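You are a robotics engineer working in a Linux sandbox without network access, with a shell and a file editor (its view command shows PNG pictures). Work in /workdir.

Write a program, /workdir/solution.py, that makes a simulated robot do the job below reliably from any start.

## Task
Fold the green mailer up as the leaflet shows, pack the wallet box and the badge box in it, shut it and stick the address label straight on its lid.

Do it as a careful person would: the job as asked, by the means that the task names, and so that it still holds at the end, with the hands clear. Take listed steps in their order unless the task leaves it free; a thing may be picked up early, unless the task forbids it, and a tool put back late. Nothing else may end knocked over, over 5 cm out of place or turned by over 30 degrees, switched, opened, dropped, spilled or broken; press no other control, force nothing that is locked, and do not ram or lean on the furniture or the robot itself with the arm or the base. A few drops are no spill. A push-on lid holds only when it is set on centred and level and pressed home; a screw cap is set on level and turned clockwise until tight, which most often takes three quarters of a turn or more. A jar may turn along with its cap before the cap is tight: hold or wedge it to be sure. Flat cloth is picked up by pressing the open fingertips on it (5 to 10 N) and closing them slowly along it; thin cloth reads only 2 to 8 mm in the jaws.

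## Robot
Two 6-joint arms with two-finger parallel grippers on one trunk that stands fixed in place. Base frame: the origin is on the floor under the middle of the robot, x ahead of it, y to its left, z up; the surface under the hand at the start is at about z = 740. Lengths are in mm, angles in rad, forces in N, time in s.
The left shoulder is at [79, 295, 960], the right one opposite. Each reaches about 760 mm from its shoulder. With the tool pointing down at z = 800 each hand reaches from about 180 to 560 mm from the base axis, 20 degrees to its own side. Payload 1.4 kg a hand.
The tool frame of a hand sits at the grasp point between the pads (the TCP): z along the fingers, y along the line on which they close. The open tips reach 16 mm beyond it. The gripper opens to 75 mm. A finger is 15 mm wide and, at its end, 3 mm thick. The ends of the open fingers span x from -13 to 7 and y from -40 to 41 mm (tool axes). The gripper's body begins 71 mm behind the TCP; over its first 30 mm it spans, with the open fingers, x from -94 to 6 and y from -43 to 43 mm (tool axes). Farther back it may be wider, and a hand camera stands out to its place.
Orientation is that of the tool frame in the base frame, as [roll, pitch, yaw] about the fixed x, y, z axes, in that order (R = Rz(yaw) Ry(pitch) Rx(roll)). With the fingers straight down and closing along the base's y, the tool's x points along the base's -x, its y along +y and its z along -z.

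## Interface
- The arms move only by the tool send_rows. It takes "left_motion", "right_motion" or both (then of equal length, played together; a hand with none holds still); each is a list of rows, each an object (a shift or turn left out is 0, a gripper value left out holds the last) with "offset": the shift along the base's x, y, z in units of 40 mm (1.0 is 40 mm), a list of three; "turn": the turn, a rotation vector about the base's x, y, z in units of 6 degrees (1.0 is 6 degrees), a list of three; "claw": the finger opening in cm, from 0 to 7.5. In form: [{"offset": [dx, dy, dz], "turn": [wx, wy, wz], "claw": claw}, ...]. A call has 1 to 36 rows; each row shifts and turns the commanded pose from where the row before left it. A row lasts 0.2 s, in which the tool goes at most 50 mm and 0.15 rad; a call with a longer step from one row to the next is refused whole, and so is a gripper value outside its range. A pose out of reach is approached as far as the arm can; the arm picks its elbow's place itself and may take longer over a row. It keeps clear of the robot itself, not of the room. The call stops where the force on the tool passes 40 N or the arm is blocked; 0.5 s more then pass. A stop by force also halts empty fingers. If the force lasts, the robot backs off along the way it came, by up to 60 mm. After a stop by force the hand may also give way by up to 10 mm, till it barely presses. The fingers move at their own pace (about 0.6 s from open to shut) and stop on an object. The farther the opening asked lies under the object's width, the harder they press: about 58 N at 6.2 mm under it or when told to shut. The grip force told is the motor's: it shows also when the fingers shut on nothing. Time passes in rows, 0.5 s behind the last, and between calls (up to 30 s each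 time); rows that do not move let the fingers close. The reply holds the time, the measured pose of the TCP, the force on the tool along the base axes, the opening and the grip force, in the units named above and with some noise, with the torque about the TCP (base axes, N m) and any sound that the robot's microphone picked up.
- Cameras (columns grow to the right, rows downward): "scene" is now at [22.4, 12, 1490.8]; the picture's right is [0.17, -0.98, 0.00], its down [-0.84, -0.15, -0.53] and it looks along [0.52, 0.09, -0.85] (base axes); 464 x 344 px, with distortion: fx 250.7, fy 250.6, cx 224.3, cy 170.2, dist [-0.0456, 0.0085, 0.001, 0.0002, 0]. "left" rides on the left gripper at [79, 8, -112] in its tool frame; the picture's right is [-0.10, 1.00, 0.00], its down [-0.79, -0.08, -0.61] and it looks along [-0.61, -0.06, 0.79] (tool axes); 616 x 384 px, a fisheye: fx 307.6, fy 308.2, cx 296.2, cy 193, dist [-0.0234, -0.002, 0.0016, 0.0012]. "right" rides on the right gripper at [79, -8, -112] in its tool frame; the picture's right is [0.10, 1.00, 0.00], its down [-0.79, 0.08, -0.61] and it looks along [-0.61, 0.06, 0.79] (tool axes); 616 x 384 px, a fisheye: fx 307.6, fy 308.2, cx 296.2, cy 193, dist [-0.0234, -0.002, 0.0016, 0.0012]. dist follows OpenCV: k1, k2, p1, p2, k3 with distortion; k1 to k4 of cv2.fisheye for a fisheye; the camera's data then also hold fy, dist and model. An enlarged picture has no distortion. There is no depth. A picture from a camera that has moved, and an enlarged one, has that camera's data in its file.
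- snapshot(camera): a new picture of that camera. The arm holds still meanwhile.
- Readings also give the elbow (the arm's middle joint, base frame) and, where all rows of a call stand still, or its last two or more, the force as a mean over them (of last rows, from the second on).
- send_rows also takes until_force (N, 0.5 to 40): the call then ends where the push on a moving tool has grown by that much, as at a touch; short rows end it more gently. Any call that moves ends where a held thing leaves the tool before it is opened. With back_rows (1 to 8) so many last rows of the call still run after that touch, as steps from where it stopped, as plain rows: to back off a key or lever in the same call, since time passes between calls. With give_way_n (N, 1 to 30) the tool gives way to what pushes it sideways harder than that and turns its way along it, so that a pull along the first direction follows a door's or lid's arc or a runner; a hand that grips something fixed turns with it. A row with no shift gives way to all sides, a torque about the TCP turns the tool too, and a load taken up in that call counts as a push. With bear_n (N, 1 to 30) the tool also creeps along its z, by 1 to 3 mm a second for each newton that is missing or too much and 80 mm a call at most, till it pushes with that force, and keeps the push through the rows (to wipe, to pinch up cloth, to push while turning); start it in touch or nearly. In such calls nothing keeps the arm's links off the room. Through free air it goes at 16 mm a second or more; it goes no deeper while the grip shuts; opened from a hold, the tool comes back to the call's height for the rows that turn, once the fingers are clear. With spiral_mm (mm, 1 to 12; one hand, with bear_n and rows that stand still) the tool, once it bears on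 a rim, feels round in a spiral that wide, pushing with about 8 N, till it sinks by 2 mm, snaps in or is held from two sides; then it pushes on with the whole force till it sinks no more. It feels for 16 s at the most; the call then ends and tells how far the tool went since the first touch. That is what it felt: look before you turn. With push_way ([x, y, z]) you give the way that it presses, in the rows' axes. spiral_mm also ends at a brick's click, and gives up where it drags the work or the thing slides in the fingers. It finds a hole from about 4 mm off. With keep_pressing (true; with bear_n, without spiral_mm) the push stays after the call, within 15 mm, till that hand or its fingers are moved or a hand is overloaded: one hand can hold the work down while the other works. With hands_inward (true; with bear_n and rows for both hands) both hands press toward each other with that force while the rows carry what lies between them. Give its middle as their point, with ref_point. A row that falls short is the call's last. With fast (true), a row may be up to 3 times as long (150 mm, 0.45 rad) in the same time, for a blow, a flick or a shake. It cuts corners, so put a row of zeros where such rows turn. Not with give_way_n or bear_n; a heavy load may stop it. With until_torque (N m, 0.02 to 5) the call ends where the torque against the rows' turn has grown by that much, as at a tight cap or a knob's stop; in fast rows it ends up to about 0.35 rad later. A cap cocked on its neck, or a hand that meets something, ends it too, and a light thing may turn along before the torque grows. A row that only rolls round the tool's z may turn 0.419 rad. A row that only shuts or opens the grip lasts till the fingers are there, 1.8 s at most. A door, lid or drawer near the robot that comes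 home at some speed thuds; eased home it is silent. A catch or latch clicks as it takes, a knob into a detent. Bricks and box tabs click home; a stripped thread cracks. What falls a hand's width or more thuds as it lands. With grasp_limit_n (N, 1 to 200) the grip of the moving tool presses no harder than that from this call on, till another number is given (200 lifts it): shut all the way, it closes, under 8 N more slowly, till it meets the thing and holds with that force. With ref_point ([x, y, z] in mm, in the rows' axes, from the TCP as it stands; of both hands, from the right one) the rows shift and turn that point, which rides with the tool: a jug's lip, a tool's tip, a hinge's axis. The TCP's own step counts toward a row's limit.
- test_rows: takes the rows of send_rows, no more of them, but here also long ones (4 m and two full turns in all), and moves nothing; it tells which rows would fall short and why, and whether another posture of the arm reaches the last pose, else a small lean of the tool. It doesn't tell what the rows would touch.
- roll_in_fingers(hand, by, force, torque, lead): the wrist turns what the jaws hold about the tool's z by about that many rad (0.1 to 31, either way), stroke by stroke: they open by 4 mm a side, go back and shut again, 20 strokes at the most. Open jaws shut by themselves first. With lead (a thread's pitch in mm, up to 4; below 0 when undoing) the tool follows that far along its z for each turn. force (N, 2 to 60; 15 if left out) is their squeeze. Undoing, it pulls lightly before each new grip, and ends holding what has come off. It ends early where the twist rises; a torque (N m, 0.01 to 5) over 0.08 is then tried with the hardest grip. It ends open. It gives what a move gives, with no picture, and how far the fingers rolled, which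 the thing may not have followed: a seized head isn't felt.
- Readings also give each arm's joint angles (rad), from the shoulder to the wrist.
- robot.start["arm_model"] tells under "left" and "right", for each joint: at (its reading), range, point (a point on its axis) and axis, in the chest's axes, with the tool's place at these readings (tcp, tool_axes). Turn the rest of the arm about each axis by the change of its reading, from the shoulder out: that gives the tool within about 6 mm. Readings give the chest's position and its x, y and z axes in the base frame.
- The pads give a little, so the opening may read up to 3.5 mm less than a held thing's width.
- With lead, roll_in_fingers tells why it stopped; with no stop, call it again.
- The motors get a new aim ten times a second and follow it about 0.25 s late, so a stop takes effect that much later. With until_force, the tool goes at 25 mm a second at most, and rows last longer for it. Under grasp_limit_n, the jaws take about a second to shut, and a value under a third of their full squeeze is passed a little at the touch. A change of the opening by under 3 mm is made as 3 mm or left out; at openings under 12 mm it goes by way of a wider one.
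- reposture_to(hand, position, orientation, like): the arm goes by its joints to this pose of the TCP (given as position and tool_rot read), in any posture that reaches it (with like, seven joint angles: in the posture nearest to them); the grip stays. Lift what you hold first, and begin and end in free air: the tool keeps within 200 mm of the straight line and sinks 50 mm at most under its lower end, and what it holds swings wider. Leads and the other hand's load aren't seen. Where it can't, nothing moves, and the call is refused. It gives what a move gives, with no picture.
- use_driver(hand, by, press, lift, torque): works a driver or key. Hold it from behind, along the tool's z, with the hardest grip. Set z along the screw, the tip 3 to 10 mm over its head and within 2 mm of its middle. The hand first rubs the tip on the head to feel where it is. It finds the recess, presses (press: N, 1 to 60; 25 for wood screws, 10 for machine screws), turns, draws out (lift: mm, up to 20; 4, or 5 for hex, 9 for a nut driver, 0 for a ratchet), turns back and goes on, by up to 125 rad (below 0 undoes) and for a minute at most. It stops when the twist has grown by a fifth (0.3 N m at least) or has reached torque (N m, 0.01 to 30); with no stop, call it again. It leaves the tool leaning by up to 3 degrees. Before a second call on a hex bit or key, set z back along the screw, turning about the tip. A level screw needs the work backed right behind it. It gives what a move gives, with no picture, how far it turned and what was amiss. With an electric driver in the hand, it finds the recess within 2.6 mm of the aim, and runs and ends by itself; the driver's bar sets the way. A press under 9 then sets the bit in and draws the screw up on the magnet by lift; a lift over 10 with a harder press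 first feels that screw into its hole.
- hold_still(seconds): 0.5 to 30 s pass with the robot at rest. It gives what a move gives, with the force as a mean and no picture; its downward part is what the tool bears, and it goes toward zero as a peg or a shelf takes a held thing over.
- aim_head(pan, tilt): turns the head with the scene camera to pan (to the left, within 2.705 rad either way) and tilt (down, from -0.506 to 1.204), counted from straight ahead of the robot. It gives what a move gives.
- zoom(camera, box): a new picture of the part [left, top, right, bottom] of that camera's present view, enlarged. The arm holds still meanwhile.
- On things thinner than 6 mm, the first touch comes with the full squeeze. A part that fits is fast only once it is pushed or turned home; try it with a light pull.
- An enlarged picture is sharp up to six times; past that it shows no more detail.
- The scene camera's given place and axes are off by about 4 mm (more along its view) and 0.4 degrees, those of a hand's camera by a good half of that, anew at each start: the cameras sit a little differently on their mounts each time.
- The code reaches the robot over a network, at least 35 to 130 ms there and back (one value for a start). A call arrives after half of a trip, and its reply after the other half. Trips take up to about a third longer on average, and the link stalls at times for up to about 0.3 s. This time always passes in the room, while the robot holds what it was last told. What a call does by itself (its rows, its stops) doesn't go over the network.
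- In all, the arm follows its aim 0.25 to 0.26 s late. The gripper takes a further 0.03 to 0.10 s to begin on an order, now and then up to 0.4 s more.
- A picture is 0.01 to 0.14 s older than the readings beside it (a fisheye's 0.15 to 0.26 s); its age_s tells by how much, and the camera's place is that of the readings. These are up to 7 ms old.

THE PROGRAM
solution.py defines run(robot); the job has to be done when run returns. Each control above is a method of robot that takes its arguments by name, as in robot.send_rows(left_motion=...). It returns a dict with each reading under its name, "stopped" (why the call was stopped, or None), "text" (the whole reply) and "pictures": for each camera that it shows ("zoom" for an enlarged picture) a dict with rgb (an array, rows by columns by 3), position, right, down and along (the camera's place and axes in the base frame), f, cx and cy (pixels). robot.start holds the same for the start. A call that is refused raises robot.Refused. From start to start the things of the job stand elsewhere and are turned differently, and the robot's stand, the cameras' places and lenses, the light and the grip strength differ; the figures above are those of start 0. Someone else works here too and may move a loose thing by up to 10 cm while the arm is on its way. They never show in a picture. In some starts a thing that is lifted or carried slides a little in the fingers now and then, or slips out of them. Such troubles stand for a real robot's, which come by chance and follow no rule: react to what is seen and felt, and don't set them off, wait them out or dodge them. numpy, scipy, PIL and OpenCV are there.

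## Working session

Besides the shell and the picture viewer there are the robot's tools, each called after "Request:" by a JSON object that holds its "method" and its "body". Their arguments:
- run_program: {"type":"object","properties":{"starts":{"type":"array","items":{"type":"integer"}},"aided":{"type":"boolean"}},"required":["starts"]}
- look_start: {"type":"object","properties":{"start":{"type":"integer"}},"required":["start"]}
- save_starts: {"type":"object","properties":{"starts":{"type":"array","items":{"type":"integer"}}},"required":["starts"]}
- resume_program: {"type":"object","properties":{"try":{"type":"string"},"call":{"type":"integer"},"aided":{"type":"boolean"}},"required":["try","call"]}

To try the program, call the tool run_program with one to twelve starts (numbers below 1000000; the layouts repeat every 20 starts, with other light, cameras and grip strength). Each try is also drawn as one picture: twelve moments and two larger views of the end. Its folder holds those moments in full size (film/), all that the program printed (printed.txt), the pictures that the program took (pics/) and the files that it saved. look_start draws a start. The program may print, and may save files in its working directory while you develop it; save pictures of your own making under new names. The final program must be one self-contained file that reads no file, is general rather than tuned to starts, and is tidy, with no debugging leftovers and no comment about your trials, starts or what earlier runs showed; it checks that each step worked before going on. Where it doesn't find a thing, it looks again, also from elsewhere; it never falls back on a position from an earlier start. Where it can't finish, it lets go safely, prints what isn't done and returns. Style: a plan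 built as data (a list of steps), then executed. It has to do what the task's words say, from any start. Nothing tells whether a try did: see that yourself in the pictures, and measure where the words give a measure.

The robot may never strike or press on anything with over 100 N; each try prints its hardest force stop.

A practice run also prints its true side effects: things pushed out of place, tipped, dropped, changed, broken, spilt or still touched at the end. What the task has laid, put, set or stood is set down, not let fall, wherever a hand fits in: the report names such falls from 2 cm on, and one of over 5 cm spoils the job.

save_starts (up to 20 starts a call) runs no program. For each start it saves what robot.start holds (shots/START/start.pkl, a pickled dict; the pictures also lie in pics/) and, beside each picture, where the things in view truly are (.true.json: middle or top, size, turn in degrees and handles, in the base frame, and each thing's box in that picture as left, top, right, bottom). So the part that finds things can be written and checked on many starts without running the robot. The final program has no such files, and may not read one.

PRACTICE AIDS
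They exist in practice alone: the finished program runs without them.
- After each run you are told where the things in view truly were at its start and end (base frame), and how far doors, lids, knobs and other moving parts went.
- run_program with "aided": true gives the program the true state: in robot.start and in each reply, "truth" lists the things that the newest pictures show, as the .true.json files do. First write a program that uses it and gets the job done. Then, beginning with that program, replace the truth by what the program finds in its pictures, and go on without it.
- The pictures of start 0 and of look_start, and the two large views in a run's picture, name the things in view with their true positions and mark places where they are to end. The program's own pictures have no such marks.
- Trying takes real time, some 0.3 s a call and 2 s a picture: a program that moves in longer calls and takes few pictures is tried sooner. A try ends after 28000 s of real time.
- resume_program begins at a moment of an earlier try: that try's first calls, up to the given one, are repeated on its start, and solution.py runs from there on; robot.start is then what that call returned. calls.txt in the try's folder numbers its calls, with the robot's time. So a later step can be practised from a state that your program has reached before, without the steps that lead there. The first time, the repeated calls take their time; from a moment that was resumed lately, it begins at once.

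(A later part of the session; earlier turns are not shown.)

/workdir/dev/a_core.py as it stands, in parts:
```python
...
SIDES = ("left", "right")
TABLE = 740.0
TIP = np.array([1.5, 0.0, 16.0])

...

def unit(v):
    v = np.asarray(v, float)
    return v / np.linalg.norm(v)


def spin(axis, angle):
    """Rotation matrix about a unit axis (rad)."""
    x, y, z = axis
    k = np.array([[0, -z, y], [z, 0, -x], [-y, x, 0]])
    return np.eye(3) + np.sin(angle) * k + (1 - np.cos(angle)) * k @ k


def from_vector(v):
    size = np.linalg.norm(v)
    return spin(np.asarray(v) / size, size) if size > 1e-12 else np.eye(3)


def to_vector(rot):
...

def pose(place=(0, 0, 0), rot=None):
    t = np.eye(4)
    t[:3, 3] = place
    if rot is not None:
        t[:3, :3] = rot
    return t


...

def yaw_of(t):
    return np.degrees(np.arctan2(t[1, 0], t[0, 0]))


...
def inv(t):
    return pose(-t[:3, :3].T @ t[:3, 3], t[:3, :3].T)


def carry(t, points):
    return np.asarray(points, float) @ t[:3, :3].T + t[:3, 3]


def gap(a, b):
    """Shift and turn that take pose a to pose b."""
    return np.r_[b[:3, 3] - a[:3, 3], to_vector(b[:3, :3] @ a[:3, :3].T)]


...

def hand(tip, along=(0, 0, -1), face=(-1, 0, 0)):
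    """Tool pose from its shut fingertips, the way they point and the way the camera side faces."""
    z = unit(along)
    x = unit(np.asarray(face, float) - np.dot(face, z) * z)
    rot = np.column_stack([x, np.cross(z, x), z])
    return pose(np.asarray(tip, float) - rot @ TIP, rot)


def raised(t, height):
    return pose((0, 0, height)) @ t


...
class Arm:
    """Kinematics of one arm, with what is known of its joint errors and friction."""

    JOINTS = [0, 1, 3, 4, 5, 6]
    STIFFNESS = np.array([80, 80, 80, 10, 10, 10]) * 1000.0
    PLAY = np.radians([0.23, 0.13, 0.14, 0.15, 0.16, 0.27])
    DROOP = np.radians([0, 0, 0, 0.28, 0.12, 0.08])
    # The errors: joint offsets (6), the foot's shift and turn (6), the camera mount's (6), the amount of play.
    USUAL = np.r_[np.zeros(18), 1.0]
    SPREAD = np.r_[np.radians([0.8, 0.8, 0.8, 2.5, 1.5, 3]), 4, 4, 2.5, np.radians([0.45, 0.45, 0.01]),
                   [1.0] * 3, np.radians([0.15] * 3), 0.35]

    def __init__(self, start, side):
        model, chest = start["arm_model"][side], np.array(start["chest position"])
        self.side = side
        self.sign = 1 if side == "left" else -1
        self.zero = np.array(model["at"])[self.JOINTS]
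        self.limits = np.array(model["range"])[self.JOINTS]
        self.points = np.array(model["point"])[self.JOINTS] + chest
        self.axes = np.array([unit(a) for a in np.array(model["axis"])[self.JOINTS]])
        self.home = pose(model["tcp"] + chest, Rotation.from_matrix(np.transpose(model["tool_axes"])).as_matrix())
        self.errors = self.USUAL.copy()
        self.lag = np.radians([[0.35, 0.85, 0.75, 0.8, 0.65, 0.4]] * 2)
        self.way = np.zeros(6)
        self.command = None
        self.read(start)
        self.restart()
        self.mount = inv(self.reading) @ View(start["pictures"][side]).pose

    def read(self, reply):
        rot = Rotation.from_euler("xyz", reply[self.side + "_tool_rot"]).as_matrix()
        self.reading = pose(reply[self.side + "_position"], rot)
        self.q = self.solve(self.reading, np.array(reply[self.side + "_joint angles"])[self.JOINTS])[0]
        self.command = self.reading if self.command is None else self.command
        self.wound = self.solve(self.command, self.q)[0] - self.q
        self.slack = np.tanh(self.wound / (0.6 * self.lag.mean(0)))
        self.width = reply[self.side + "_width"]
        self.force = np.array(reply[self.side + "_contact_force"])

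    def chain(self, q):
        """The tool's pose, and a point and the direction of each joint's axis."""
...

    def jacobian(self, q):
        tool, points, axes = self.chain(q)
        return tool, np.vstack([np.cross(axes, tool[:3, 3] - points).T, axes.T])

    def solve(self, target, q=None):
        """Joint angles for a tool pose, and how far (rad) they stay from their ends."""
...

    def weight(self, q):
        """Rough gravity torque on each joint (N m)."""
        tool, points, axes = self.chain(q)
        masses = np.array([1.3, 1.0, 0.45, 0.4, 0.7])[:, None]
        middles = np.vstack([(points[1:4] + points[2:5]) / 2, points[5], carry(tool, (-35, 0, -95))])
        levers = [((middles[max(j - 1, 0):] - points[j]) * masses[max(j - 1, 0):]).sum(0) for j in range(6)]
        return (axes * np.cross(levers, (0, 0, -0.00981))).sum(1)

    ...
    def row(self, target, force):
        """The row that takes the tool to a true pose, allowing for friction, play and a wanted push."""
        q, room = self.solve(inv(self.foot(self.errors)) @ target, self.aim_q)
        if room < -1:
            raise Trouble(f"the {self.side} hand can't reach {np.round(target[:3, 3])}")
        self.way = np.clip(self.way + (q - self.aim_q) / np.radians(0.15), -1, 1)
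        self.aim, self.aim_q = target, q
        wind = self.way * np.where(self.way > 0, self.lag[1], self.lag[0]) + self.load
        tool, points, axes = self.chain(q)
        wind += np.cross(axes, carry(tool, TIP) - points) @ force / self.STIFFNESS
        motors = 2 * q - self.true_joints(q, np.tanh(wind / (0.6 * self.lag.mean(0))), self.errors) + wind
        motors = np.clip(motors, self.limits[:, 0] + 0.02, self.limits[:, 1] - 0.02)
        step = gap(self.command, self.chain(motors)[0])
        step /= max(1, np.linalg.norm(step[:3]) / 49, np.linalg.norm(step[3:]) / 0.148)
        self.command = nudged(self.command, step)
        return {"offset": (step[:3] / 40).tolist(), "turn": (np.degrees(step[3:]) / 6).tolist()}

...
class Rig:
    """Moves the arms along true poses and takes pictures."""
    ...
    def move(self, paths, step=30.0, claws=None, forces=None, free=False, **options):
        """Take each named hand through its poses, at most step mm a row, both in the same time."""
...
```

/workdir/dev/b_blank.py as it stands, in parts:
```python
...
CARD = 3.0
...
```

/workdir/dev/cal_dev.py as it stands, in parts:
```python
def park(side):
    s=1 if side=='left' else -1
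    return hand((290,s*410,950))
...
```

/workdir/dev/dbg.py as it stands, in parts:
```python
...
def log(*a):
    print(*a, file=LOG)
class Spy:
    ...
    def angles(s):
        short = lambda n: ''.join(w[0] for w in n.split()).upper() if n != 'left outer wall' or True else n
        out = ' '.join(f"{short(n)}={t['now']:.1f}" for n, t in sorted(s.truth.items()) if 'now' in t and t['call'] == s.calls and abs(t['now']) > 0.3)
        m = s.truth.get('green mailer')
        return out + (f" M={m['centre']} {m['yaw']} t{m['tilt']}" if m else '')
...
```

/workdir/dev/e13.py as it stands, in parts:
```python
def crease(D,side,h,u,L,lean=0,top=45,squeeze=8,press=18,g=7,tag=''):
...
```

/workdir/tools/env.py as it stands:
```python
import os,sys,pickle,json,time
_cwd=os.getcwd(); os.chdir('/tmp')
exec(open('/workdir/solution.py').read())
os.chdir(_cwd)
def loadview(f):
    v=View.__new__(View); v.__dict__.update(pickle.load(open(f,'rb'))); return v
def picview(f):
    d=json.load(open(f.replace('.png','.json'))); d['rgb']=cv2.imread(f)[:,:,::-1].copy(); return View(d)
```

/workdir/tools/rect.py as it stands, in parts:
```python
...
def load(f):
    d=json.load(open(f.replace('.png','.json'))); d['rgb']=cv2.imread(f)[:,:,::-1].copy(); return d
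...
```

Request:
{"method": "resume_program", "body": {"try": "009_start14", "call": 30, "aided": true}}

```text
start 14: the program ran to its end; ended at 80 s after 16 calls; force stops 0; side effects: none; picture: runs/021_start14/film.png
truly, at the start (base frame, mm): green mailer middle [406.0, 57.0, 741.0], turned -88.0 degrees; wallet box middle [450.0, 349.0, 749.0], turned -94.0 degrees; green mailer inside top [410.0, 58.0, 743.0], turned -88.0 degrees; badge box middle [563.0, 351.0, 748.0], turned -160.0 degrees; address label middle [511.0, -311.0, 815.0], turned -75.0 degrees; green mailer right front ear middle [331.0, -48.0, 741.0], turned to -0.0 degrees (shut 90.0, open 0.0); green mailer front wall middle [326.0, 54.0, 741.0], turned to 0.0 degrees (shut 90.0, open 0.0); green mailer right outer wall middle [410.0, -56.0, 741.0], turned to -0.0 degrees (shut 90.0, open 0.0); green mailer right wall top middle [412.0, -88.0, 741.0], turned to -0.0 degrees (shut 90.0, open 0.0); green mailer right inner wall middle [413.0, -120.0, 741.0], turned to -0.0 degrees (shut 90.0, open 0.0); green mailer right back ear middle [490.0, -42.0, 741.0], turned to 0.0 degrees (shut 90.0, open 0.0); green mailer left front ear middle [323.0, 157.0, 741.0], turned to -0.0 degrees (shut 90.0, open 0.0); green mailer back wall middle [487.0, 60.0, 741.0], turned to -0.0 degrees (shut 90.0, open 0.0); green mailer left outer wall middle [402.0, 170.0, 741.0], turned to -0.0 degrees (shut 90.0, open 0.0); green mailer left wall top middle [401.0, 203.0, 741.0], turned to -0.0 degrees (shut 90.0, open 0.0); green mailer right lid wing middle [570.0, -30.0, 741.0], turned to 0.0 degrees (shut 90.0, open 0.0)
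truly, at the end (base frame, mm): green mailer middle [407.0, 58.0, 742.0], turned -88.0 degrees; wallet box middle [450.0, 349.0, 749.0], turned -94.0 degrees; green mailer inside top [411.0, 58.0, 743.0], turned -88.0 degrees; badge box middle [563.0, 351.0, 748.0], turned -160.0 degrees; address label middle [511.0, -311.0, 815.0], turned -75.0 degrees; green mailer left inner wall middle [400.0, 234.0, 753.0], turned to 24.0 degrees (shut 90.0, open 0.0); green mailer left wall top middle [401.0, 204.0, 741.0], turned to 0.0 degrees (shut 90.0, open 0.0); label feeder middle [550.0, -301.0, 777.0], turned -75.0 degrees; green mailer left front ear middle [323.0, 158.0, 742.0], turned to 0.0 degrees (shut 90.0, open 0.0); green mailer left outer wall middle [403.0, 171.0, 742.0], turned to -0.0 degrees (shut 90.0, open 0.0); green mailer right inner wall middle [413.0, -119.0, 742.0], turned to 0.0 degrees (shut 90.0, open 0.0); green mailer left back ear middle [483.0, 164.0, 742.0], turned to 0.0 degrees (shut 90.0, open 0.0); green mailer right wall top middle [412.0, -87.0, 742.0], turned to 0.0 degrees (shut 90.0, open 0.0); green mailer right front ear middle [331.0, -47.0, 742.0], turned to 0.0 degrees (shut 90.0, open 0.0); green mailer front wall middle [326.0, 55.0, 742.0], turned to 0.0 degrees (shut 90.0, open 0.0); green mailer right outer wall middle [411.0, -55.0, 742.0], turned to 0.0 degrees (shut 90.0, open 0.0)
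truly, parts that move: green mailer right front ear turns from 90 (shut) to 0 (open) degrees: -0 at the start, -0 to -0 on the way, 0 at the end; green mailer front wall turns from 90 (shut) to 0 (open) degrees: 0 at the start, 0 to 0 on the way, 0 at the end; green mailer right outer wall turns from 90 (shut) to 0 (open) degrees: -0 at the start, -0 to -0 on the way, 0 at the end; green mailer right wall top turns from 90 (shut) to 0 (open) degrees: -0 at the start, -0 to -0 on the way, 0 at the end; green mailer right inner wall turns from 90 (shut) to 0 (open) degrees: -0 at the start, -0 to -0 on the way, 0 at the end; green mailer right back ear turns from 90 (shut) to 0 (open) degrees: 0 at the start, 0 to 0 on the way, 0 at the end; green mailer left front ear turns from 90 (shut) to 0 (open) degrees: -0 at the start, -0 to -0 on the way, 0 at the end; green mailer back wall turns from 90 (shut) to 0 (open) degrees: -0 at the start, -0 to -0 on the way, 0 at the end
```

```bash
cd /workdir && cat runs/021_start14/log.txt
```

```text
front room {1: np.float64(-0.12388198518041404), -1: np.float64(-0.28515278824021717)}
M [406.0, 57.0, 741.0] -88.0
lside room {1: np.float64(0.16443374652164056), -1: np.float64(-0.8586245547000186)}
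[32] pre l tip [-179.    24.1    8.5] miss [-0.6  0.9  0.5] push [ 0.1 -0.1 -0.7] w75  M=[406.0, 57.0, 741.0] -88.0 t0
        grip 0.0 w 74.6
[33] press l tip [-177.3   23.3   -0.2] miss [-2.2  1.7  1.3] push [  0.7  -0.6 -12.3] w74  M=[406.0, 57.0, 741.0] -88.0 t0
        grip 0.0 w 74.2
[34] closed l tip [-179.5   23.7   -0.4] miss [-0.   1.3  1.4] push [  0.8  -0.5 -12.3] w63  M=[406.0, 62.0, 742.0] -88.0 t0
        grip 8.8 w 63.4
[35] roll5 l tip [-179.    23.8    3.4] miss [4.8 1.2 2.4] push [ -0.5  -1.  -14.9] w63 LIW=3.6 LWT=3.5 M=[406.0, 62.0, 742.0] -88.0 t0
        grip 8.0 w 63.0
[36] roll15 l tip [-177.3   24.3    9.1] miss [4.  0.7 2.1] push [ -1.   -0.5 -15. ] w63 LIW=9.4 LWT=9.0 M=[406.0, 62.0, 742.0] -88.0 t0
        grip 5.1 w 62.7
[37] roll30 l tip [-174.7   23.8   16.2] miss [4.6 1.2 2.6] push [ -0.   -0.2 -14.7] w56 LIW=31.5 LWT=3.0 M=[406.0, 61.0, 742.0] -88.0 t0
        grip 6.8 w 56.4
[38] roll45 l tip [-170.4   22.5   20.7] miss [5.4 2.5 4.7] push [  0.4  -0.4 -14.6] w53 LIW=47.5 LWT=0.4 M=[407.0, 60.0, 742.0] -88.0 t0
        grip 6.8 w 53.1
[39] wait6 l tip [-170.4   22.5   20.7] miss [5.4 2.5 4.7] push [  0.4  -0.4 -14.6] w53 LIW=47.7 M=[407.0, 60.0, 742.0] -88.0 t0
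[41] open l tip [-171.2   22.2   31.9] miss [ 6.2  2.8 -6.5] push [ 0.4 -0.3 -3.1] w75 LIW=24.0 M=[407.0, 58.0, 742.0] -88.0 t0
        grip 0.0 w 74.9
[42] up l tip [-160.1   39.3   74.3] miss [ -4.5 -14.3   1.1] push [ 0.2 -0.   0.1] w75 LIW=24.0 M=[407.0, 58.0, 742.0] -88.0 t0
        grip 0.1 w 74.9
[43] up l tip [-172.4   25.9   92.7] miss [-1.4 -0.9  0.3] push [0.  0.2 0.1] w75 LIW=24.0 M=[407.0, 58.0, 742.0] -88.0 t0
        grip 0.1 w 74.9
M [407.0, 58.0, 742.0] -88.0
wing room {1: -9.0, -1: np.float64(-0.7166905062438846)}
M [407.0, 58.0, 742.0] -88.0
rside room {1: np.float64(-0.587613345430368), -1: np.float64(-0.1457895680085728)}
saved done at call 46
```

```bash
cd /workdir
cat > /tmp/k.py <<'EOF'
exec(open('/workdir/tools/env.py').read())
st=pickle.load(open('/workdir/shots/14/start.pkl','rb'))
a=Arm(st,'left')
print(np.degrees(a.limits).T); 
T,p,ax=a.chain(np.zeros(6)); print(p); print(ax); print(T)
for q in ([0,90,90,0,90,0],[0,0,90,0,90,0]):
    T,p,ax=a.chain(np.radians(q)); print(q); print(p); print(ax); print(T)
print({k:v for k,v in st.items() if k not in('pictures','text','arm_model')})
EOF
python3 /tmp/k.py; cat tools/geom.py | head -40
```

```text
[[-148.  -88.    2.  -88.    2. -118.]
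 [ 173.  118.  175.   88.  178.  118.]]
[[  59.9  300.   919.1]
 [  79.9  300.   960. ]
 [  79.9  300.  1224. ]
 [  19.9  300.  1468.9]
 [ -19.7  300.  1543. ]
 [  19.8  264.7 1543. ]]
[[ 0.  0. -1.]
 [ 0.  1.  0.]
 [ 0.  1. -0.]
 [ 0.  1. -0.]
 [-1.  0.  0.]
 [-0.  1.  0.]]
[[   1.     0.    -0.    63.8]
 [  -0.    -0.    -1.   133.7]
 [  -0.     1.    -0.  1543. ]
 [   0.     0.     0.     1. ]]
[0, 90, 90, 0, 90, 0]
[[ 59.9 300.  919.1]
 [ 79.9 300.  960. ]
 [343.9 300.  960. ]
 [403.9 300.  715.1]
 [443.5 300.  641. ]
 [404.  300.  605.8]]
[[ 0.  0. -1.]
 [ 0.  1.  0.]
 [ 0.  1.  0.]
 [ 0.  1. -0.]
 [ 1. -0. -0.]
 [ 0.  0.  1.]]
[[ -1.    0.   -0.  359.9]
 [  0.    1.   -0.  300. ]
 [  0.   -0.   -1.  474.7]
 [  0.    0.    0.    1. ]]
[0, 0, 90, 0, 90, 0]
[[  59.9  300.   919.1]
 [  79.9  300.   960. ]
 [  79.9  300.  1224. ]
 [ 324.8  300.  1284. ]
 [ 398.9  300.  1323.6]
 [ 434.2  300.  1284. ]]
[[ 0.  0. -1.]
 [ 0.  1.  0.]
 [ 0.  1. -0.]
 [ 0.  1.  0.]
 [ 0. -0.  1.]
 [-1.  0.  0.]]
[[  -0.     0.     1.   565.2]
 [  -0.     1.    -0.   299.9]
 [  -1.    -0.    -0.  1240. ]
 [   0.     0.     0.     1. ]]
{'stopped': None, 'clock': 0.0, 'left_position': [225.9, 501.4, 979.4], 'left_tool_rot': [3.133, -0.01, -3.136], 'left_contact_force': [-0.6, -0.6, 0.2], 'left_torque': [0.02, -0.03, -0.03], 'left_width': 74.9, 'left_finger_force': 0.1, 'left_joint angles': [-0.759, 0.072, 0.0, 1.754, 1.316, 1.583, -0.754], 'left_elbow': [88.0, 326.9, 1223.0], 'right_position': [269.6, -57.9, 956.5], 'right_tool_rot': [3.133, 0.017, 3.138], 'right_contact_force': [0.7, 0.3, 0.4], 'right_torque': [0.01, -0.02, 0.0], 'right_width': 74.9, 'right_finger_force': 0.1, 'right_joint angles': [0.764, 0.286, 0.0, 1.588, 1.25, 1.576, 0.768], 'right_elbow': [128.1, -235.0, 1213.0], 'chest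 position': [-0.1, 0.0, 960.0], 'chest axes': [[1.0, -0.0004, 0.0], [0.0004, 1.0, 0.0], [0.0, 0.0, 1.0]], 'head pan, tilt': [0.014, 1.201]}
import json,numpy as np,collections
D=collections.defaultdict(list)
for s in range(20):
    T={}
    for c in ['scene','left','right']:
        for t in json.load(open(f'shots/{s}/pics/000_{c}.true.json'))['things']: T[t['name']]=t
    m=T['green mailer']; a=np.radians(m['yaw']); c=np.array(m['centre'])
    R=np.array([[np.cos(a),-np.sin(a),0],[np.sin(a),np.cos(a),0],[0,0,1]])
    for n,t in T.items():
        if 'moves' in t:
            D[n].append(np.r_[R.T@(np.array(t['centre'])-c),R.T@(np.array(t['pivot'])-c),R.T@np.array(t['axis']), R.T@(np.array(t.get('handles',[c])[0])-c),t['shut_open']])
np.set_printoptions(precision=1,suppress=True,linewidth=200)
for n in sorted(D): print(f'{n[13:]:20s}',len(D[n]),np.mean(D[n],0))
```

```bash
cd /workdir && ls runs/021_start14/film; python3 -c "
from PIL import Image; print(Image.open('runs/021_start14/film.png').size)"; grep -h -i "reach\|clear\|itself" runs/0*/log.txt runs/0*/printed.txt | sort | uniq | cut -c1-400 | head
```

```text
00_45s.png
01_48s.png
02_48s.png
03_59s.png
04_59s.png
05_66s.png
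06_66s.png
07_72s.png
08_72s.png
09_80s.png
10_80s.png
11_80s.png
(1280, 1000)
    raise Trouble("a move was cut short: " + str(reply["stopped"] or "out of reach"))
    raise Trouble(f"the {self.side} hand can't reach {np.round(target[:3, 3])}")
   ! 59 ['right hand out of reach, approached as far as the arm can: row 13 (row 13: the arm would meet the other arm; short by 3.0 mm and 0.0 rad)']
 right p [ 316.2 -232.   826. ] err [-2.1 15.9 -2.9] rot [ 2.8  3.7 -2.3] F [0.9, 1.0, 0.2] w 0.0 stop None ["right hand out of reach, approached as far as the arm can: row 9 (row 9: the arm would meet the robot's body; short by 15.0 mm and 0.087 rad)"]
 right p [ 316.9 -237.5  829.4] err [-1.4 10.4  0.5] rot [ 2.2  2.9 -2.1] F [1.1, 0.8, 0.0] w 0.0 stop None ["right hand out of reach, approached as far as the arm can: row 9 (row 9: the arm would meet the robot's body; short by 11.0 mm and 0.052 rad)"]
dict_keys(['stopped', 'text', 'clock', 'left_position', 'left_tool_rot', 'left_contact_force', 'left_torque', 'left_width', 'left_finger_force', 'left_joint angles', 'left_elbow', 'left hand out of reach, approached as far as the arm can', 'right_position', 'right_tool_rot', 'right_contact_force', 'right_torque', 'right_width', 'right_finger_force', 'right_joint angles', 'right_elbow', "left joint
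left hand out of reach, approached as far as the arm can: row 6 (row 6: joint 4 at its end (1 is at the shoulder); short by 9.0 mm and 0.0 rad)
sol.Trouble: a move was cut short: out of reach
sol.Trouble: the left hand can't reach [539. 124. 828.]
```

View /workdir/runs/021_start14/film.png

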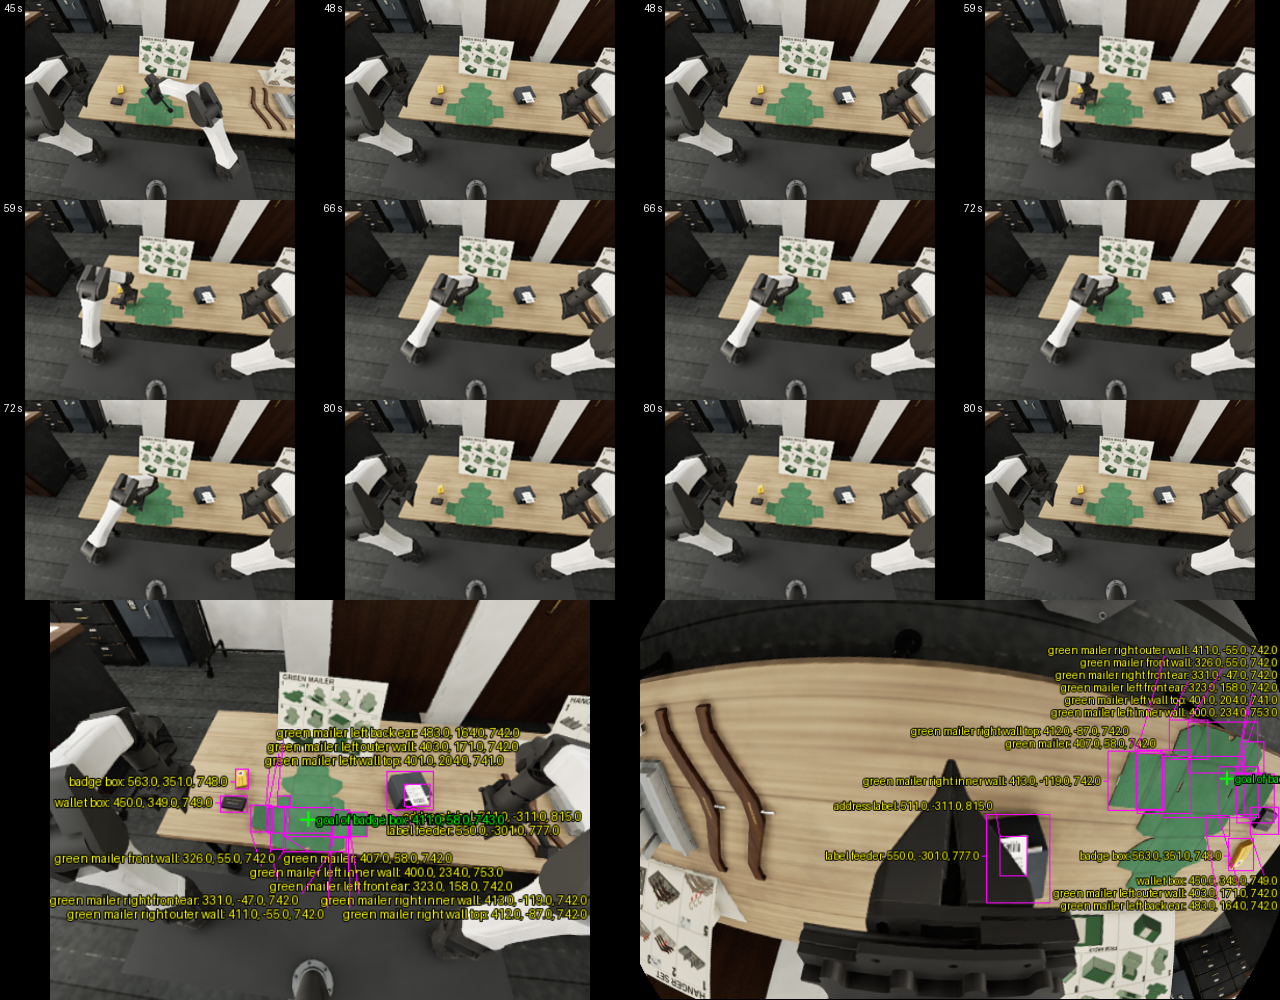

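```bash
cd /workdir && cp dev/a_core.py dev/a_core_v1.py && python3 - <<'EOF'
s=open('dev/a_core.py').read()
old=s[s.index('def unit(v):'):s.index('def from_vector(v):')]
s=s.replace(old,'''def unit(v):
    v = np.asarray(v, float)
    return v / np.linalg.norm(v, axis=-1, keepdims=True)


def spin(axis, angle):
    """Rotation matrices about a unit axis (rad)."""
    x, y, z = axis
    k, angle = np.array([[0, -z, y], [z, 0, -x], [-y, x, 0]]), np.asarray(angle)[..., None, None]
    return np.eye(3) + np.sin(angle) * k + (1 - np.cos(angle)) * (k @ k)


def turn(axis, degrees):
    return spin(unit(axis), np.radians(degrees))


''')
old=s[s.index('def pose(place'):s.index('def yaw_of(t):')]
s=s.replace(old,'''def pose(place=(0, 0, 0), rot=np.eye(3)):
    t = np.zeros(np.broadcast_shapes(np.shape(place)[:-1], np.shape(rot)[:-2]) + (4, 4))
    t[..., :3, :3], t[..., :3, 3], t[..., 3, 3] = rot, place, 1
    return t


def holding(rot, own, place):
    """The poses with these rotations that put a point of their own at a place."""
    return pose(place - (rot @ np.asarray(own, float)[..., None])[..., 0], rot)


def about(point, axis, degrees):
    """The motion that turns about a line."""
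    return holding(turn(axis, degrees), point, point)


def flat(x, y, yaw, z=TABLE):
    return pose((x, y, z), turn(UP, yaw))


''')
s=s.replace('''    return pose(-t[:3, :3].T @ t[:3, 3], t[:3, :3].T)''','''    return holding(np.swapaxes(t[..., :3, :3], -1, -2), t[..., :3, 3], 0)''')
s=s.replace('''    return np.asarray(points, float) @ t[:3, :3].T + t[:3, 3]''','''    points = np.asarray(points, float)
    shift = t[..., :3, 3] if points.ndim == 1 or t.ndim == 2 else t[..., None, :3, 3]
    return points @ np.swapaxes(t[..., :3, :3], -1, -2) + shift''')
old=s[s.index('def hand(tip'):s.index('def raised(t')]
s=s.replace(old,'''def pointing(along=-UP, face=(-1, 0, 0)):
    """Tool rotations from the way the fingers point and the way the camera side faces."""
    z = unit(along)
    x = unit(face - (face * z).sum(-1, keepdims=True) * z)
    return np.stack(np.broadcast_arrays(x, np.cross(z, x), z), -1)


def hand(tip, along=-UP, face=(-1, 0, 0)):
    return holding(pointing(along, face), TIP, tip)


''')
s=s.replace('''TIP = np.array([1.5, 0.0, 16.0])''','''UP = np.array([0.0, 0.0, 1.0])
TIP = np.array([1.5, 0.0, 16.0])''')
old=s[s.index('    def jacobian(self, q):'):s.index('    def weight(self, q):')]
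s=s.replace(old,'''    def solve(self, target):
        """Joint angles for tool poses, and how far (rad) they stay from their ends."""
        x, z = target[..., :3, 0], target[..., :3, 2]
        wrist = carry(target, self.WRIST) - self.shoulder
        heading = np.arctan2(wrist[..., 1], wrist[..., 0])
        out = np.stack([np.cos(heading), np.sin(heading), 0 * heading], -1)
        pitch = np.arctan2((z * out).sum(-1), z[..., 2]) % (2 * np.pi)
        swing = np.arccos(np.clip((z * np.cross(out, UP)).sum(-1), -1, 1))
        under = np.cos(pitch)[..., None] * out - np.sin(pitch)[..., None] * UP
        roll = np.arctan2((x * np.cross(under, z)).sum(-1), (x * under).sum(-1))
        offset, upper, fore, last = self.LINKS
        r = np.hypot(wrist[..., 0], wrist[..., 1]) - offset - last * np.sin(pitch)
        h = wrist[..., 2] - last * np.cos(pitch)
        bend = np.arccos(np.clip((r * r + h * h - upper**2 - fore**2) / (2 * upper * fore), -1, 1))
        lean = np.arctan2(r, h) - np.arctan2(fore * np.sin(bend), upper + fore * np.cos(bend))
        q = np.stack([-heading, lean, bend + self.CRANK, pitch - lean - bend - self.CRANK, swing, roll], -1)
        return q, np.minimum(np.minimum(q - self.limits[:, 0], self.limits[:, 1] - q).min(-1), bend - 0.3)

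''')
s=s.replace('''    STIFFNESS = np.array''','''    LINKS, CRANK, WRIST = (20.0, 264.0, 252.14, 74.1), np.radians(13.77), np.array([-44.0, 0.0, -166.3])
    STIFFNESS = np.array''')
s=s.replace('''        self.errors = self.USUAL.copy()
''','''        joints = self.chain(np.zeros(6))[1]
        self.shoulder = np.r_[joints[0, :2], joints[1, 2]]
        self.errors = self.USUAL.copy()
''')
s=s.replace('''self.solve(self.reading, np.array(reply[self.side + "_joint angles"])[self.JOINTS])[0]''','''self.solve(self.reading)[0]''')
s=s.replace('self.solve(self.command, self.q)[0]','self.solve(self.command)[0]')
s=s.replace('''@ target, self.aim_q)
        if room < -1:''','''@ target)
        if room < -0.25:''')
open('dev/a_core.py','w').write(s)
EOF
tools/build.sh a_core.py b_blank.py dbg.py cal_dev.py x_help.py e13.py
cat > /tmp/k.py <<'EOF'
exec(open('/workdir/tools/env.py').read())
np.set_printoptions(precision=3)
for s in (0,5,14,17):
  st=pickle.load(open(f'/workdir/shots/{s}/start.pkl','rb'))
  for side in SIDES:
    a=Arm(st,side); rng=np.random.default_rng(0); E=[]
    for i in range(200):
        q=rng.uniform([-1,0,0.8,-1.4,0.2,-2],[1,1.2,2.4,1.4,2.9,2])
        T=a.chain(q)[0]; q2,room=a.solve(T); E.append(gap(T,a.chain(q2)[0]))
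    T,p,ax=a.chain(np.zeros(6))
    print(s,side,np.abs(E).max(0),a.shoulder,np.degrees(a.q-np.array(st[side+'_joint angles'])[a.JOINTS]))
EOF
python3 /tmp/k.py
```

```text
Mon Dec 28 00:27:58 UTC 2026
0 left [0.222 0.206 0.16  0.    0.    0.   ] [ 60.2 300.  959.9] [ 0.075  0.074 -0.038 -0.033  0.001 -0.018]
0 right [   0.239 1161.416    0.198    3.036    0.       3.07 ] [  60.2 -300.   959.9] [-91.812  -0.027   0.069   0.04    1.019 -91.195]
5 left [0.164 0.192 0.213 0.    0.    0.   ] [ 60.2 300.1 959.9] [ 0.001  0.024 -0.071  0.085 -0.042  0.024]
5 right [   0.193 1161.313    0.177    3.036    0.       3.07 ] [  60.2 -299.9  959.9] [-92.396  -0.078   0.169  -0.045  -1.225 -92.011]
14 left [0.135 0.132 0.111 0.    0.    0.   ] [ 59.9 300.  960. ] [ 0.079  0.081 -0.037  0.015  0.052  0.111]
14 right [   0.199 1161.211    0.192    3.036    0.       3.07 ] [  59.9 -300.   960. ] [-87.569   0.013  -0.056   0.008  -0.621 -87.997]
17 left [0.168 0.157 0.182 0.    0.    0.   ] [ 59.9 300.  959.8] [-0.059  0.043 -0.092  0.049  0.024 -0.037]
17 right [   0.21  1161.132    0.211    3.036    0.       3.07 ] [  59.9 -300.   959.8] [-68.636  -0.041  -0.089   0.018   1.019 -68.201]
```

```bash
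cd /workdir && cat > /tmp/k2.py <<'EOF'
exec(open('/workdir/tools/env.py').read())
st=pickle.load(open('/workdir/shots/14/start.pkl','rb'))
a=Arm(st,'right')
print(np.degrees(a.limits).T); 
T,p,ax=a.chain(np.zeros(6)); print(p); print(ax); print(T)
EOF
python3 /tmp/k2.py
```

```text
[[-148.  -88.    2.  -88.    2. -118.]
 [ 173.  118.  175.   88.  178.  118.]]
[[  59.9 -300.   919.1]
 [  79.9 -299.9  960. ]
 [  79.9 -299.9 1223.9]
 [  19.8 -299.9 1469. ]
 [ -19.7 -300.  1543. ]
 [  19.8 -264.7 1543. ]]
[[ 0.  0.  1.]
 [ 0.  1.  0.]
 [ 0.  1. -0.]
 [ 0.  1. -0.]
 [ 1. -0. -0.]
 [ 0.  1.  0.]]
[[   1.    -0.     0.    63.8]
 [  -0.     0.     1.  -133.7]
 [  -0.    -1.     0.  1543. ]
 [   0.     0.     0.     1. ]]
```

```bash
cd /workdir && python3 - <<'EOF'
s=open('dev/a_core.py').read()
s=s.replace("np.arccos(np.clip((z * np.cross(out, UP)).sum(-1), -1, 1))","np.arccos(np.clip(self.sign * (z * np.cross(out, UP)).sum(-1), -1, 1))")
s=s.replace("roll = np.arctan2((x * np.cross(under, z)).sum(-1)","roll = np.arctan2(self.sign * (x * np.cross(under, z)).sum(-1)")
s=s.replace("np.stack([-heading, lean, bend + self.CRANK, pitch - lean - bend - self.CRANK, swing, roll], -1)","np.stack([-self.sign * heading, lean, bend + self.CRANK, pitch - lean - bend - self.CRANK, swing, roll], -1)")
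open('dev/a_core.py','w').write(s)
EOF
cat > dev/c_model.py <<'EOF'


# ---------------------------------------------------------------- the mailer in space

def mailer_panels():
    """Each panel's parent, outline on the flat blank, and a point on and the way across its crease."""
    def box(x0, x1, y0, y1):
        return [(x0, y0), (x1, y0), (x1, y1), (x0, y1)]

    panels = {
        "base": (None, box(-82, 82, -51.5, 51.5), (0, 0), (0, 1)),
        "front wall": ("base", box(-80, 80, -110.3, -51.5), (0, -51.5), (0, -1)),
        "back wall": ("base", box(-80, 80, 51.5, 110.5), (0, 51.5), (0, 1)),
        "lid": ("back wall", box(-72, 72, 111, 210.5), (0, 111), (0, 1)),
        "flap": ("lid", [(-67.5, 210.5), (67.5, 210.5), (67.5, 250), (55, 262), (-55, 262), (-67.5, 250)],
                 (0, 210.5), (0, 1))}
    ear = [(79.8, 54.5), (127.3, 55.5), (127.3, 92.7), (102.5, 107), (79.8, 108.4)]
    right_half = {
        "front ear": ("front wall", [(x, -y) for x, y in ear[::-1]], (79.8, -80)),
        "back ear": ("back wall", ear, (79.8, 80)),
        "outer wall": ("base", box(83.1, 142.3, -52.7, 52.7), (83.1, 0)),
        "wall top": ("outer wall", box(142.3, 149.1, -50, 50), (142.3, 0)),
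        "inner wall": ("wall top", [(149.1, -48.5), (206, -45.7), (206, 45.7), (149.1, 48.5)], (149.1, 0)),
        "wing": ("lid", [(71.5, 113), (86, 116), (100, 126), (121.7, 155), (121.7, 185.3), (71.5, 203)], (71.5, 160))}
    for side, way in (("left", -1), ("right", 1)):
        for name, (parent, outline, (x, y)) in right_half.items():
            panels[f"{side} {name}"] = (parent if parent in panels else f"{side} {parent}",
                                        [(way * a, b) for a, b in outline[::way]], (way * x, y), (way, 0))
    return {name: (parent, np.array(outline, float), np.array([*at, CARD / 2]), np.array([*out, 0.0]))
            for name, (parent, outline, at, out) in panels.items()}


PANELS = mailer_panels()
WAY = {"left": -1, "right": 1}


class Solid:
    """A convex outline with a thickness: from low to high along the z of its frame."""

    def __init__(self, name, frame, outline, low, high):
        self.name, self.frame, self.outline, self.low, self.high = name, frame, np.array(outline, float), low, high
        edges = np.roll(self.outline, -1, 0) - self.outline
        normals = np.c_[unit(edges[:, ::-1] * (1, -1)), np.zeros(len(edges))]
        self.planes = frame[:3, :3] @ np.vstack([normals, UP]).T
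        self.offsets = np.r_[(normals[:, :2] * self.outline).sum(1), (low + high) / 2] + frame[:3, 3] @ self.planes

    def corners(self):
        return carry(self.frame, [(x, y, z) for z in (self.low, self.high) for x, y in self.outline])

    def distance(self, points):
        d = points @ self.planes - self.offsets
        aside, over = d[..., :-1].max(-1), np.abs(d[..., -1]) - (self.high - self.low) / 2
        return np.hypot(np.maximum(aside, 0), np.maximum(over, 0)) + np.minimum(np.maximum(aside, over), 0)


def block(name, frame, size, low=0.0):
    x, y = size[0] / 2, size[1] / 2
    return Solid(name, frame, [(-x, -y), (x, -y), (x, y), (-x, y)], low, size[2])


class Mailer:
    """Where the mailer lies and how far (degrees) each crease is folded."""

    def __init__(self, place, angles=None):
        self.place, self.angles = place, {name: 0.0 for name in PANELS} | (angles or {})
        self.frames = {None: place}
        for name, (parent, _, at, out) in PANELS.items():
            self.frames[name] = self.frames[parent] @ about(at, np.cross(out, UP), self.angles[name])

    def folded(self, angles):
        return Mailer(self.place, self.angles | angles)

    def moved(self, place):
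        return Mailer(place, self.angles)

    def at(self, panel, x, y, z=CARD / 2):
        """Where a point of the flat blank is now."""
        return carry(self.frames[panel], (x, y, z))

    def way(self, direction, panel="base"):
        return np.asarray(direction, float) @ self.frames[panel][:3, :3].T

    def solids(self):
        return [Solid(name, self.frames[name], outline, 0, CARD) for name, (_, outline, _, _) in PANELS.items()]


# ---------------------------------------------------------------- keeping clear

def hand_balls():
    """Balls (x, y, z, radius) in the tool frame that fill one shut finger, and those that fill the rest of a hand."""
    finger = []
    for z in (15, 8, 0, -9, -20, -32, -45):
        radius = np.interp(z, (-45, -5, 16), (11, 3, 1.25))
        low, high = np.interp(z, (-45, -20, 16), (-70, -38, -4)) + 1.4 * radius, 7 - radius
        finger += [(x, radius, z, radius) for x in np.linspace(low, high, int((high - low) / 14) + 2)]
    body = [(x, y, -72, 17) for x in (-9, -44, -78) for y in (-28, 0, 28)]
    body += [(-44, 0, -105, 31), (-44, 0, -135, 31), (-44, 0, -166, 36), (8, 0, -122, 10), (32, 0, -122, 10),
             (56, 0, -122, 10), (84, 0, -121, 22)]
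    return np.array(finger), np.array(body, float)


FINGER, BODY = hand_balls()
FINGERS = 2 * len(FINGER)
ARM_RADII = np.array([32, 38, 36, 36, 38, 48, 42, 42])
RADII = np.r_[FINGER[:, 3], FINGER[:, 3], BODY[:, 3], ARM_RADII]
# The gap wanted around each ball: small near the fingertips, which are meant to touch things.
WANTED = np.r_[np.tile(0.2 * np.linalg.norm(FINGER[:, :3] - TIP, axis=1), 2).clip(0, 10),
               [12] * len(BODY), [15] * len(ARM_RADII)]
ROBOT = [block("robot", pose((0, 0, 0)), (312, 760, 905), low=860)] + \
        [block("robot", pose((60, y, 0)), (90, 90, 1000), low=880) for y in (-300, 300)]
AMPLE = 1.5


def balls(arm, tools, width):
    """The middles of the balls that fill an arm, for tool poses and an opening."""
    own = np.vstack([(FINGER[:, :3] + (0, width / 2, 0)) * (1, way, 1) for way in (1, -1)] + [BODY[:, :3]])
    q = arm.solve(tools)[0]
    out = np.stack([np.cos(q[..., 0]), -arm.sign * np.sin(q[..., 0]), 0 * q[..., 0]], -1)

    def link(pitch, length):
        return length * (np.sin(pitch)[..., None] * out + np.cos(pitch)[..., None] * UP)

    offset, upper, fore, last = arm.LINKS
    root = arm.shoulder + offset * out
    elbow = root + link(q[..., 1], upper)
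    knuckle = elbow + link(q[..., 1] + q[..., 2] - arm.CRANK, fore)
    pitch = q[..., 1:4].sum(-1)
    links = [knuckle + link(pitch, last) + link(pitch + np.pi / 2, -40)]
    links += [knuckle + (elbow - knuckle) * t for t in np.linspace(0, 1, 5)]
    links += [elbow + (root - elbow) * t for t in (0.3, 0.6)]
    return np.concatenate([carry(tools, own), np.stack(links, -2)], -2)


def ease(arm, tools, width, solids, touched=(), tips=False, other=None):
    """How easily an arm takes tool poses: 1 where joints and gaps have the room wanted, below 0 where they lack it.

    The fingers may meet the solids named in touched, and with tips their ends may meet anything.
    other holds the other arm's balls."""
    score = np.minimum(arm.solve(tools)[1] / 0.2, AMPLE)
    open_to = score > -0.5
    points = balls(arm, tools[open_to], width)
    wanted = WANTED if tips else np.maximum(WANTED, 10)
    counted = wanted > 1.5
    points, radii, wanted = points[:, counted], RADII[counted], wanted[counted]
    fingers = counted[:FINGERS].sum()
    gaps = points[..., 2] - TABLE
    if "table" in touched:
        gaps[:, :fingers] = np.inf
    for solid in solids:
        part = slice(fingers if solid.name in touched else 0, None)
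        gaps[:, part] = np.minimum(gaps[:, part], solid.distance(points[:, part]))
    found = ((gaps - radii) / wanted).min(-1)
    for solid in ROBOT:
        found = np.minimum(found, (solid.distance(points[:, :-2]) - radii[:-2]).min(-1) / 20)
    if other is not None:
        coarse = np.r_[0:FINGERS:3, FINGERS:len(RADII)]
        mine, theirs = balls(arm, tools[open_to], width)[:, coarse], other[..., coarse, :].reshape(-1, 3)
        apart = np.sqrt(np.maximum((mine**2).sum(-1)[..., None] + (theirs**2).sum(-1) - 2 * mine @ theirs.T, 0))
        apart -= RADII[coarse, None] + np.resize(RADII[coarse], len(theirs))
        found = np.minimum(found, (apart.min((1, 2)) - 8) / 16)
    score[open_to] = np.minimum(score[open_to], found)
    return score


def all_rotations(steepest=80):
    """Tool rotations, evenly spread, that lean from straight down by at most so many degrees."""
    rots = []
    for lean in range(0, steepest + 1, 10):
        for heading in np.linspace(0, 360, max(1, round(30 * np.sin(np.radians(lean)))), endpoint=False):
            rots += list(turn(UP, heading) @ turn((0, 1, 0), lean) @ turn(UP, np.arange(0, 360, 20) - heading)
                         @ pointing())
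    return np.array(rots)


def thread(scores, rots, step=25):
    """The best chain of rotations, one for each row of scores, with no turn over step degrees between two rows."""
    usable = np.flatnonzero(scores.max(0) > min(0, scores.max(1).min() - 0.1))
    scores, flat_rots = scores[:, usable], rots[usable].reshape(-1, 9).astype(np.float32)
    turns = np.degrees(np.arccos(np.clip((flat_rots @ flat_rots.T - 1) / 2, -1, 1)))
    turns = np.where(turns > step, 1e4, turns * 0.004)
    costs, trail = np.exp(-3 * scores.clip(-2)), []
    total = costs[0]
    for cost in costs[1:]:
        options = total[:, None] + turns
        trail.append(options.argmin(0))
        total = options.min(0) + cost
    chain = [total.argmin()]
    for back in trail[::-1]:
        chain.insert(0, back[chain[0]])
    return usable[chain], scores[np.arange(len(chain)), chain].min()
EOF
tools/build.sh a_core.py b_blank.py c_model.py dbg.py cal_dev.py x_help.py e13.py; python3 /tmp/k.py | cut -c1-150
cat > dev/e14.py <<'EOF'
def run(robot):
    rig=Rig(Spy(robot)); rng=np.random.default_rng(int(abs(robot.start['left_position'][0])*10)); out=[]
    rots=all_rotations()
    def rows(arm,T):
        q0,q1=arm.q,arm.solve(T)[0]; last=arm.reading; R=[]
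        for t in np.linspace(0,1,25)[1:]:
            n=arm.chain(q0+(q1-q0)*t)[0]; d=gap(last,n); last=n
            R.append({"offset":(d[:3]/40).tolist(),"turn":(np.degrees(d[3:])/6).tolist()})
        return R
    rig.move({s:park(s) for s in SIDES},claws={s:0 for s in SIDES},free=True)
    for i in range(70):
        while True:
            if i<25:
                s=SIDES[i%2]; T={s:holding(rots[rng.integers(len(rots))],TIP,rng.uniform((150,-350,745),(330,350,900)))}
                a=rig.arms[s]; b=balls(a,T[s],0)
                d=min((so.distance(b[:-2])-RADII[:-2]).min() for so in ROBOT)
                if a.solve(T[s])[1]>0.1 and -25<d<0: break
            else:
                c=np.array([rng.uniform(300,400),rng.uniform(-30,80),780])
                T={s:holding(rots[rng.integers(len(rots))],TIP,c+rng.uniform(-40,40,3)+[0,rig.arms[s].sign*20,0]) for s in SIDES}
                if min(rig.arms[s].solve(T[s])[1] for s in SIDES)<0.1: continue
                b={s:balls(rig.arms[s],T[s],0) for s in SIDES}
                d=(np.linalg.norm(b['left'][:,None]-b['right'],axis=-1)-RADII[:,None]-RADII).min()
                if -25<d<0 and min((so.distance(b[s][:-2])-RADII[:-2]).min() for so in ROBOT for s in SIDES)>30: break
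        m={s+'_motion':rows(rig.arms[s],t) for s,t in T.items()}
        try: r=robot.test_rows(**m); txt=r['text']
        except Exception as e: txt='EXC '+str(e)
        out.append((T,{s:rig.arms[s].q for s in SIDES},txt)); log(i,round(d,1),txt[:420].replace('\n',' | '))
    pickle.dump(out,open('oracle.pkl','wb'))
EOF
tools/build.sh a_core.py b_blank.py c_model.py dbg.py cal_dev.py x_help.py e14.py
```

```text
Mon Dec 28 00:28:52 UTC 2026
0 left [0.222 0.206 0.16  0.    0.    0.   ] [ 60.2 300.  959.9] [ 0.075  0.074 -0.038 -0.033  0.001 -0.018]
0 right [0.211 0.196 0.192 0.    0.    0.   ] [  60.2 -300.   959.9] [ 0.024 -0.027  0.069  0.04  -0.011 -0.02 ]
5 left [0.164 0.192 0.213 0.    0.    0.   ] [ 60.2 300.1 959.9] [ 0.001  0.024 -0.071  0.085 -0.042  0.024]
5 right [0.163 0.154 0.184 0.    0.    0.   ] [  60.2 -299.9  959.9] [ 0.035 -0.078  0.169 -0.045  0.056 -0.006]
14 left [0.135 0.132 0.111 0.    0.    0.   ] [ 59.9 300.  960. ] [ 0.079  0.081 -0.037  0.015  0.052  0.111]
14 right [0.194 0.155 0.173 0.    0.    0.   ] [  59.9 -300.   960. ] [ 0.021  0.013 -0.056  0.008  0.024 -0.01 ]
17 left [0.168 0.157 0.182 0.    0.    0.   ] [ 59.9 300.  959.8] [-0.059  0.043 -0.092  0.049  0.024 -0.037]
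17 right [0.203 0.163 0.223 0.    0.    0.   ] [  59.9 -300.   959.8] [-0.005 -0.041 -0.089  0.018 -0.011  0.019]
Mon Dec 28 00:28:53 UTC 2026
```

Request:
{"method": "run_program", "body": {"starts": [14]}}

```text
start 14: the program ran to its end; ended at 9 s after 71 calls; force stops 0; side effects: none; picture: runs/022_start14/film.png
truly, at the start (base frame, mm): green mailer middle [406.0, 57.0, 741.0], turned -88.0 degrees; wallet box middle [450.0, 349.0, 749.0], turned -94.0 degrees; green mailer inside top [410.0, 58.0, 743.0], turned -88.0 degrees; badge box middle [563.0, 351.0, 748.0], turned -160.0 degrees; address label middle [511.0, -311.0, 815.0], turned -75.0 degrees; green mailer right front ear middle [331.0, -48.0, 741.0], turned to -0.0 degrees (shut 90.0, open 0.0); green mailer front wall middle [326.0, 54.0, 741.0], turned to 0.0 degrees (shut 90.0, open 0.0); green mailer right outer wall middle [410.0, -56.0, 741.0], turned to -0.0 degrees (shut 90.0, open 0.0); green mailer right wall top middle [412.0, -88.0, 741.0], turned to -0.0 degrees (shut 90.0, open 0.0); green mailer right inner wall middle [413.0, -120.0, 741.0], turned to -0.0 degrees (shut 90.0, open 0.0); green mailer right back ear middle [490.0, -42.0, 741.0], turned to 0.0 degrees (shut 90.0, open 0.0); green mailer left front ear middle [323.0, 157.0, 741.0], turned to -0.0 degrees (shut 90.0, open 0.0); green mailer back wall middle [487.0, 60.0, 741.0], turned to -0.0 degrees (shut 90.0, open 0.0); green mailer left outer wall middle [402.0, 170.0, 741.0], turned to -0.0 degrees (shut 90.0, open 0.0); green mailer left wall top middle [401.0, 203.0, 741.0], turned to -0.0 degrees (shut 90.0, open 0.0); green mailer right lid wing middle [570.0, -30.0,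 741.0], turned to 0.0 degrees (shut 90.0, open 0.0)
truly, at the end (base frame, mm): green mailer middle [406.0, 57.0, 741.0], turned -88.0 degrees; wallet box middle [450.0, 349.0, 749.0], turned -94.0 degrees; green mailer inside top [410.0, 58.0, 743.0], turned -88.0 degrees; badge box middle [563.0, 351.0, 748.0], turned -160.0 degrees; address label middle [511.0, -311.0, 815.0], turned -75.0 degrees; green mailer left inner wall middle [400.0, 235.0, 741.0], turned to -0.0 degrees (shut 90.0, open 0.0); green mailer left wall top middle [401.0, 203.0, 741.0], turned to -0.0 degrees (shut 90.0, open 0.0); label feeder middle [550.0, -301.0, 777.0], turned -75.0 degrees; green mailer left front ear middle [323.0, 157.0, 741.0], turned to -0.0 degrees (shut 90.0, open 0.0); green mailer left outer wall middle [402.0, 170.0, 741.0], turned to -0.0 degrees (shut 90.0, open 0.0); green mailer right inner wall middle [413.0, -120.0, 741.0], turned to -0.0 degrees (shut 90.0, open 0.0); green mailer left back ear middle [482.0, 163.0, 741.0], turned to 0.0 degrees (shut 90.0, open 0.0); green mailer right wall top middle [412.0, -88.0, 741.0], turned to -0.0 degrees (shut 90.0, open 0.0); green mailer front wall middle [326.0, 54.0, 741.0], turned to 0.0 degrees (shut 90.0, open 0.0); green mailer right front ear middle [331.0, -48.0, 741.0], turned to -0.0 degrees (shut 90.0, open 0.0); green mailer right outer wall middle [410.0, -56.0, 741.0], turned to -0.0 degrees (shut 90.0, open 0.0)
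truly, parts that move: green mailer right front ear turns from 90 (shut) to 0 (open) degrees: -0 at the start, -0 to -0 on the way, -0 at the end; green mailer front wall turns from 90 (shut) to 0 (open) degrees: 0 at the start, 0 to 0 on the way, 0 at the end; green mailer right outer wall turns from 90 (shut) to 0 (open) degrees: -0 at the start, -0 to -0 on the way, -0 at the end; green mailer right wall top turns from 90 (shut) to 0 (open) degrees: -0 at the start, -0 to -0 on the way, -0 at the end; green mailer right inner wall turns from 90 (shut) to 0 (open) degrees: -0 at the start, -0 to -0 on the way, -0 at the end; green mailer right back ear turns from 90 (shut) to 0 (open) degrees: 0 at the start, 0 to 0 on the way, 0 at the end; green mailer left front ear turns from 90 (shut) to 0 (open) degrees: -0 at the start, -0 to -0 on the way, -0 at the end; green mailer back wall turns from 90 (shut) to 0 (open) degrees: -0 at the start, -0 to -0 on the way, -0 at the end
```

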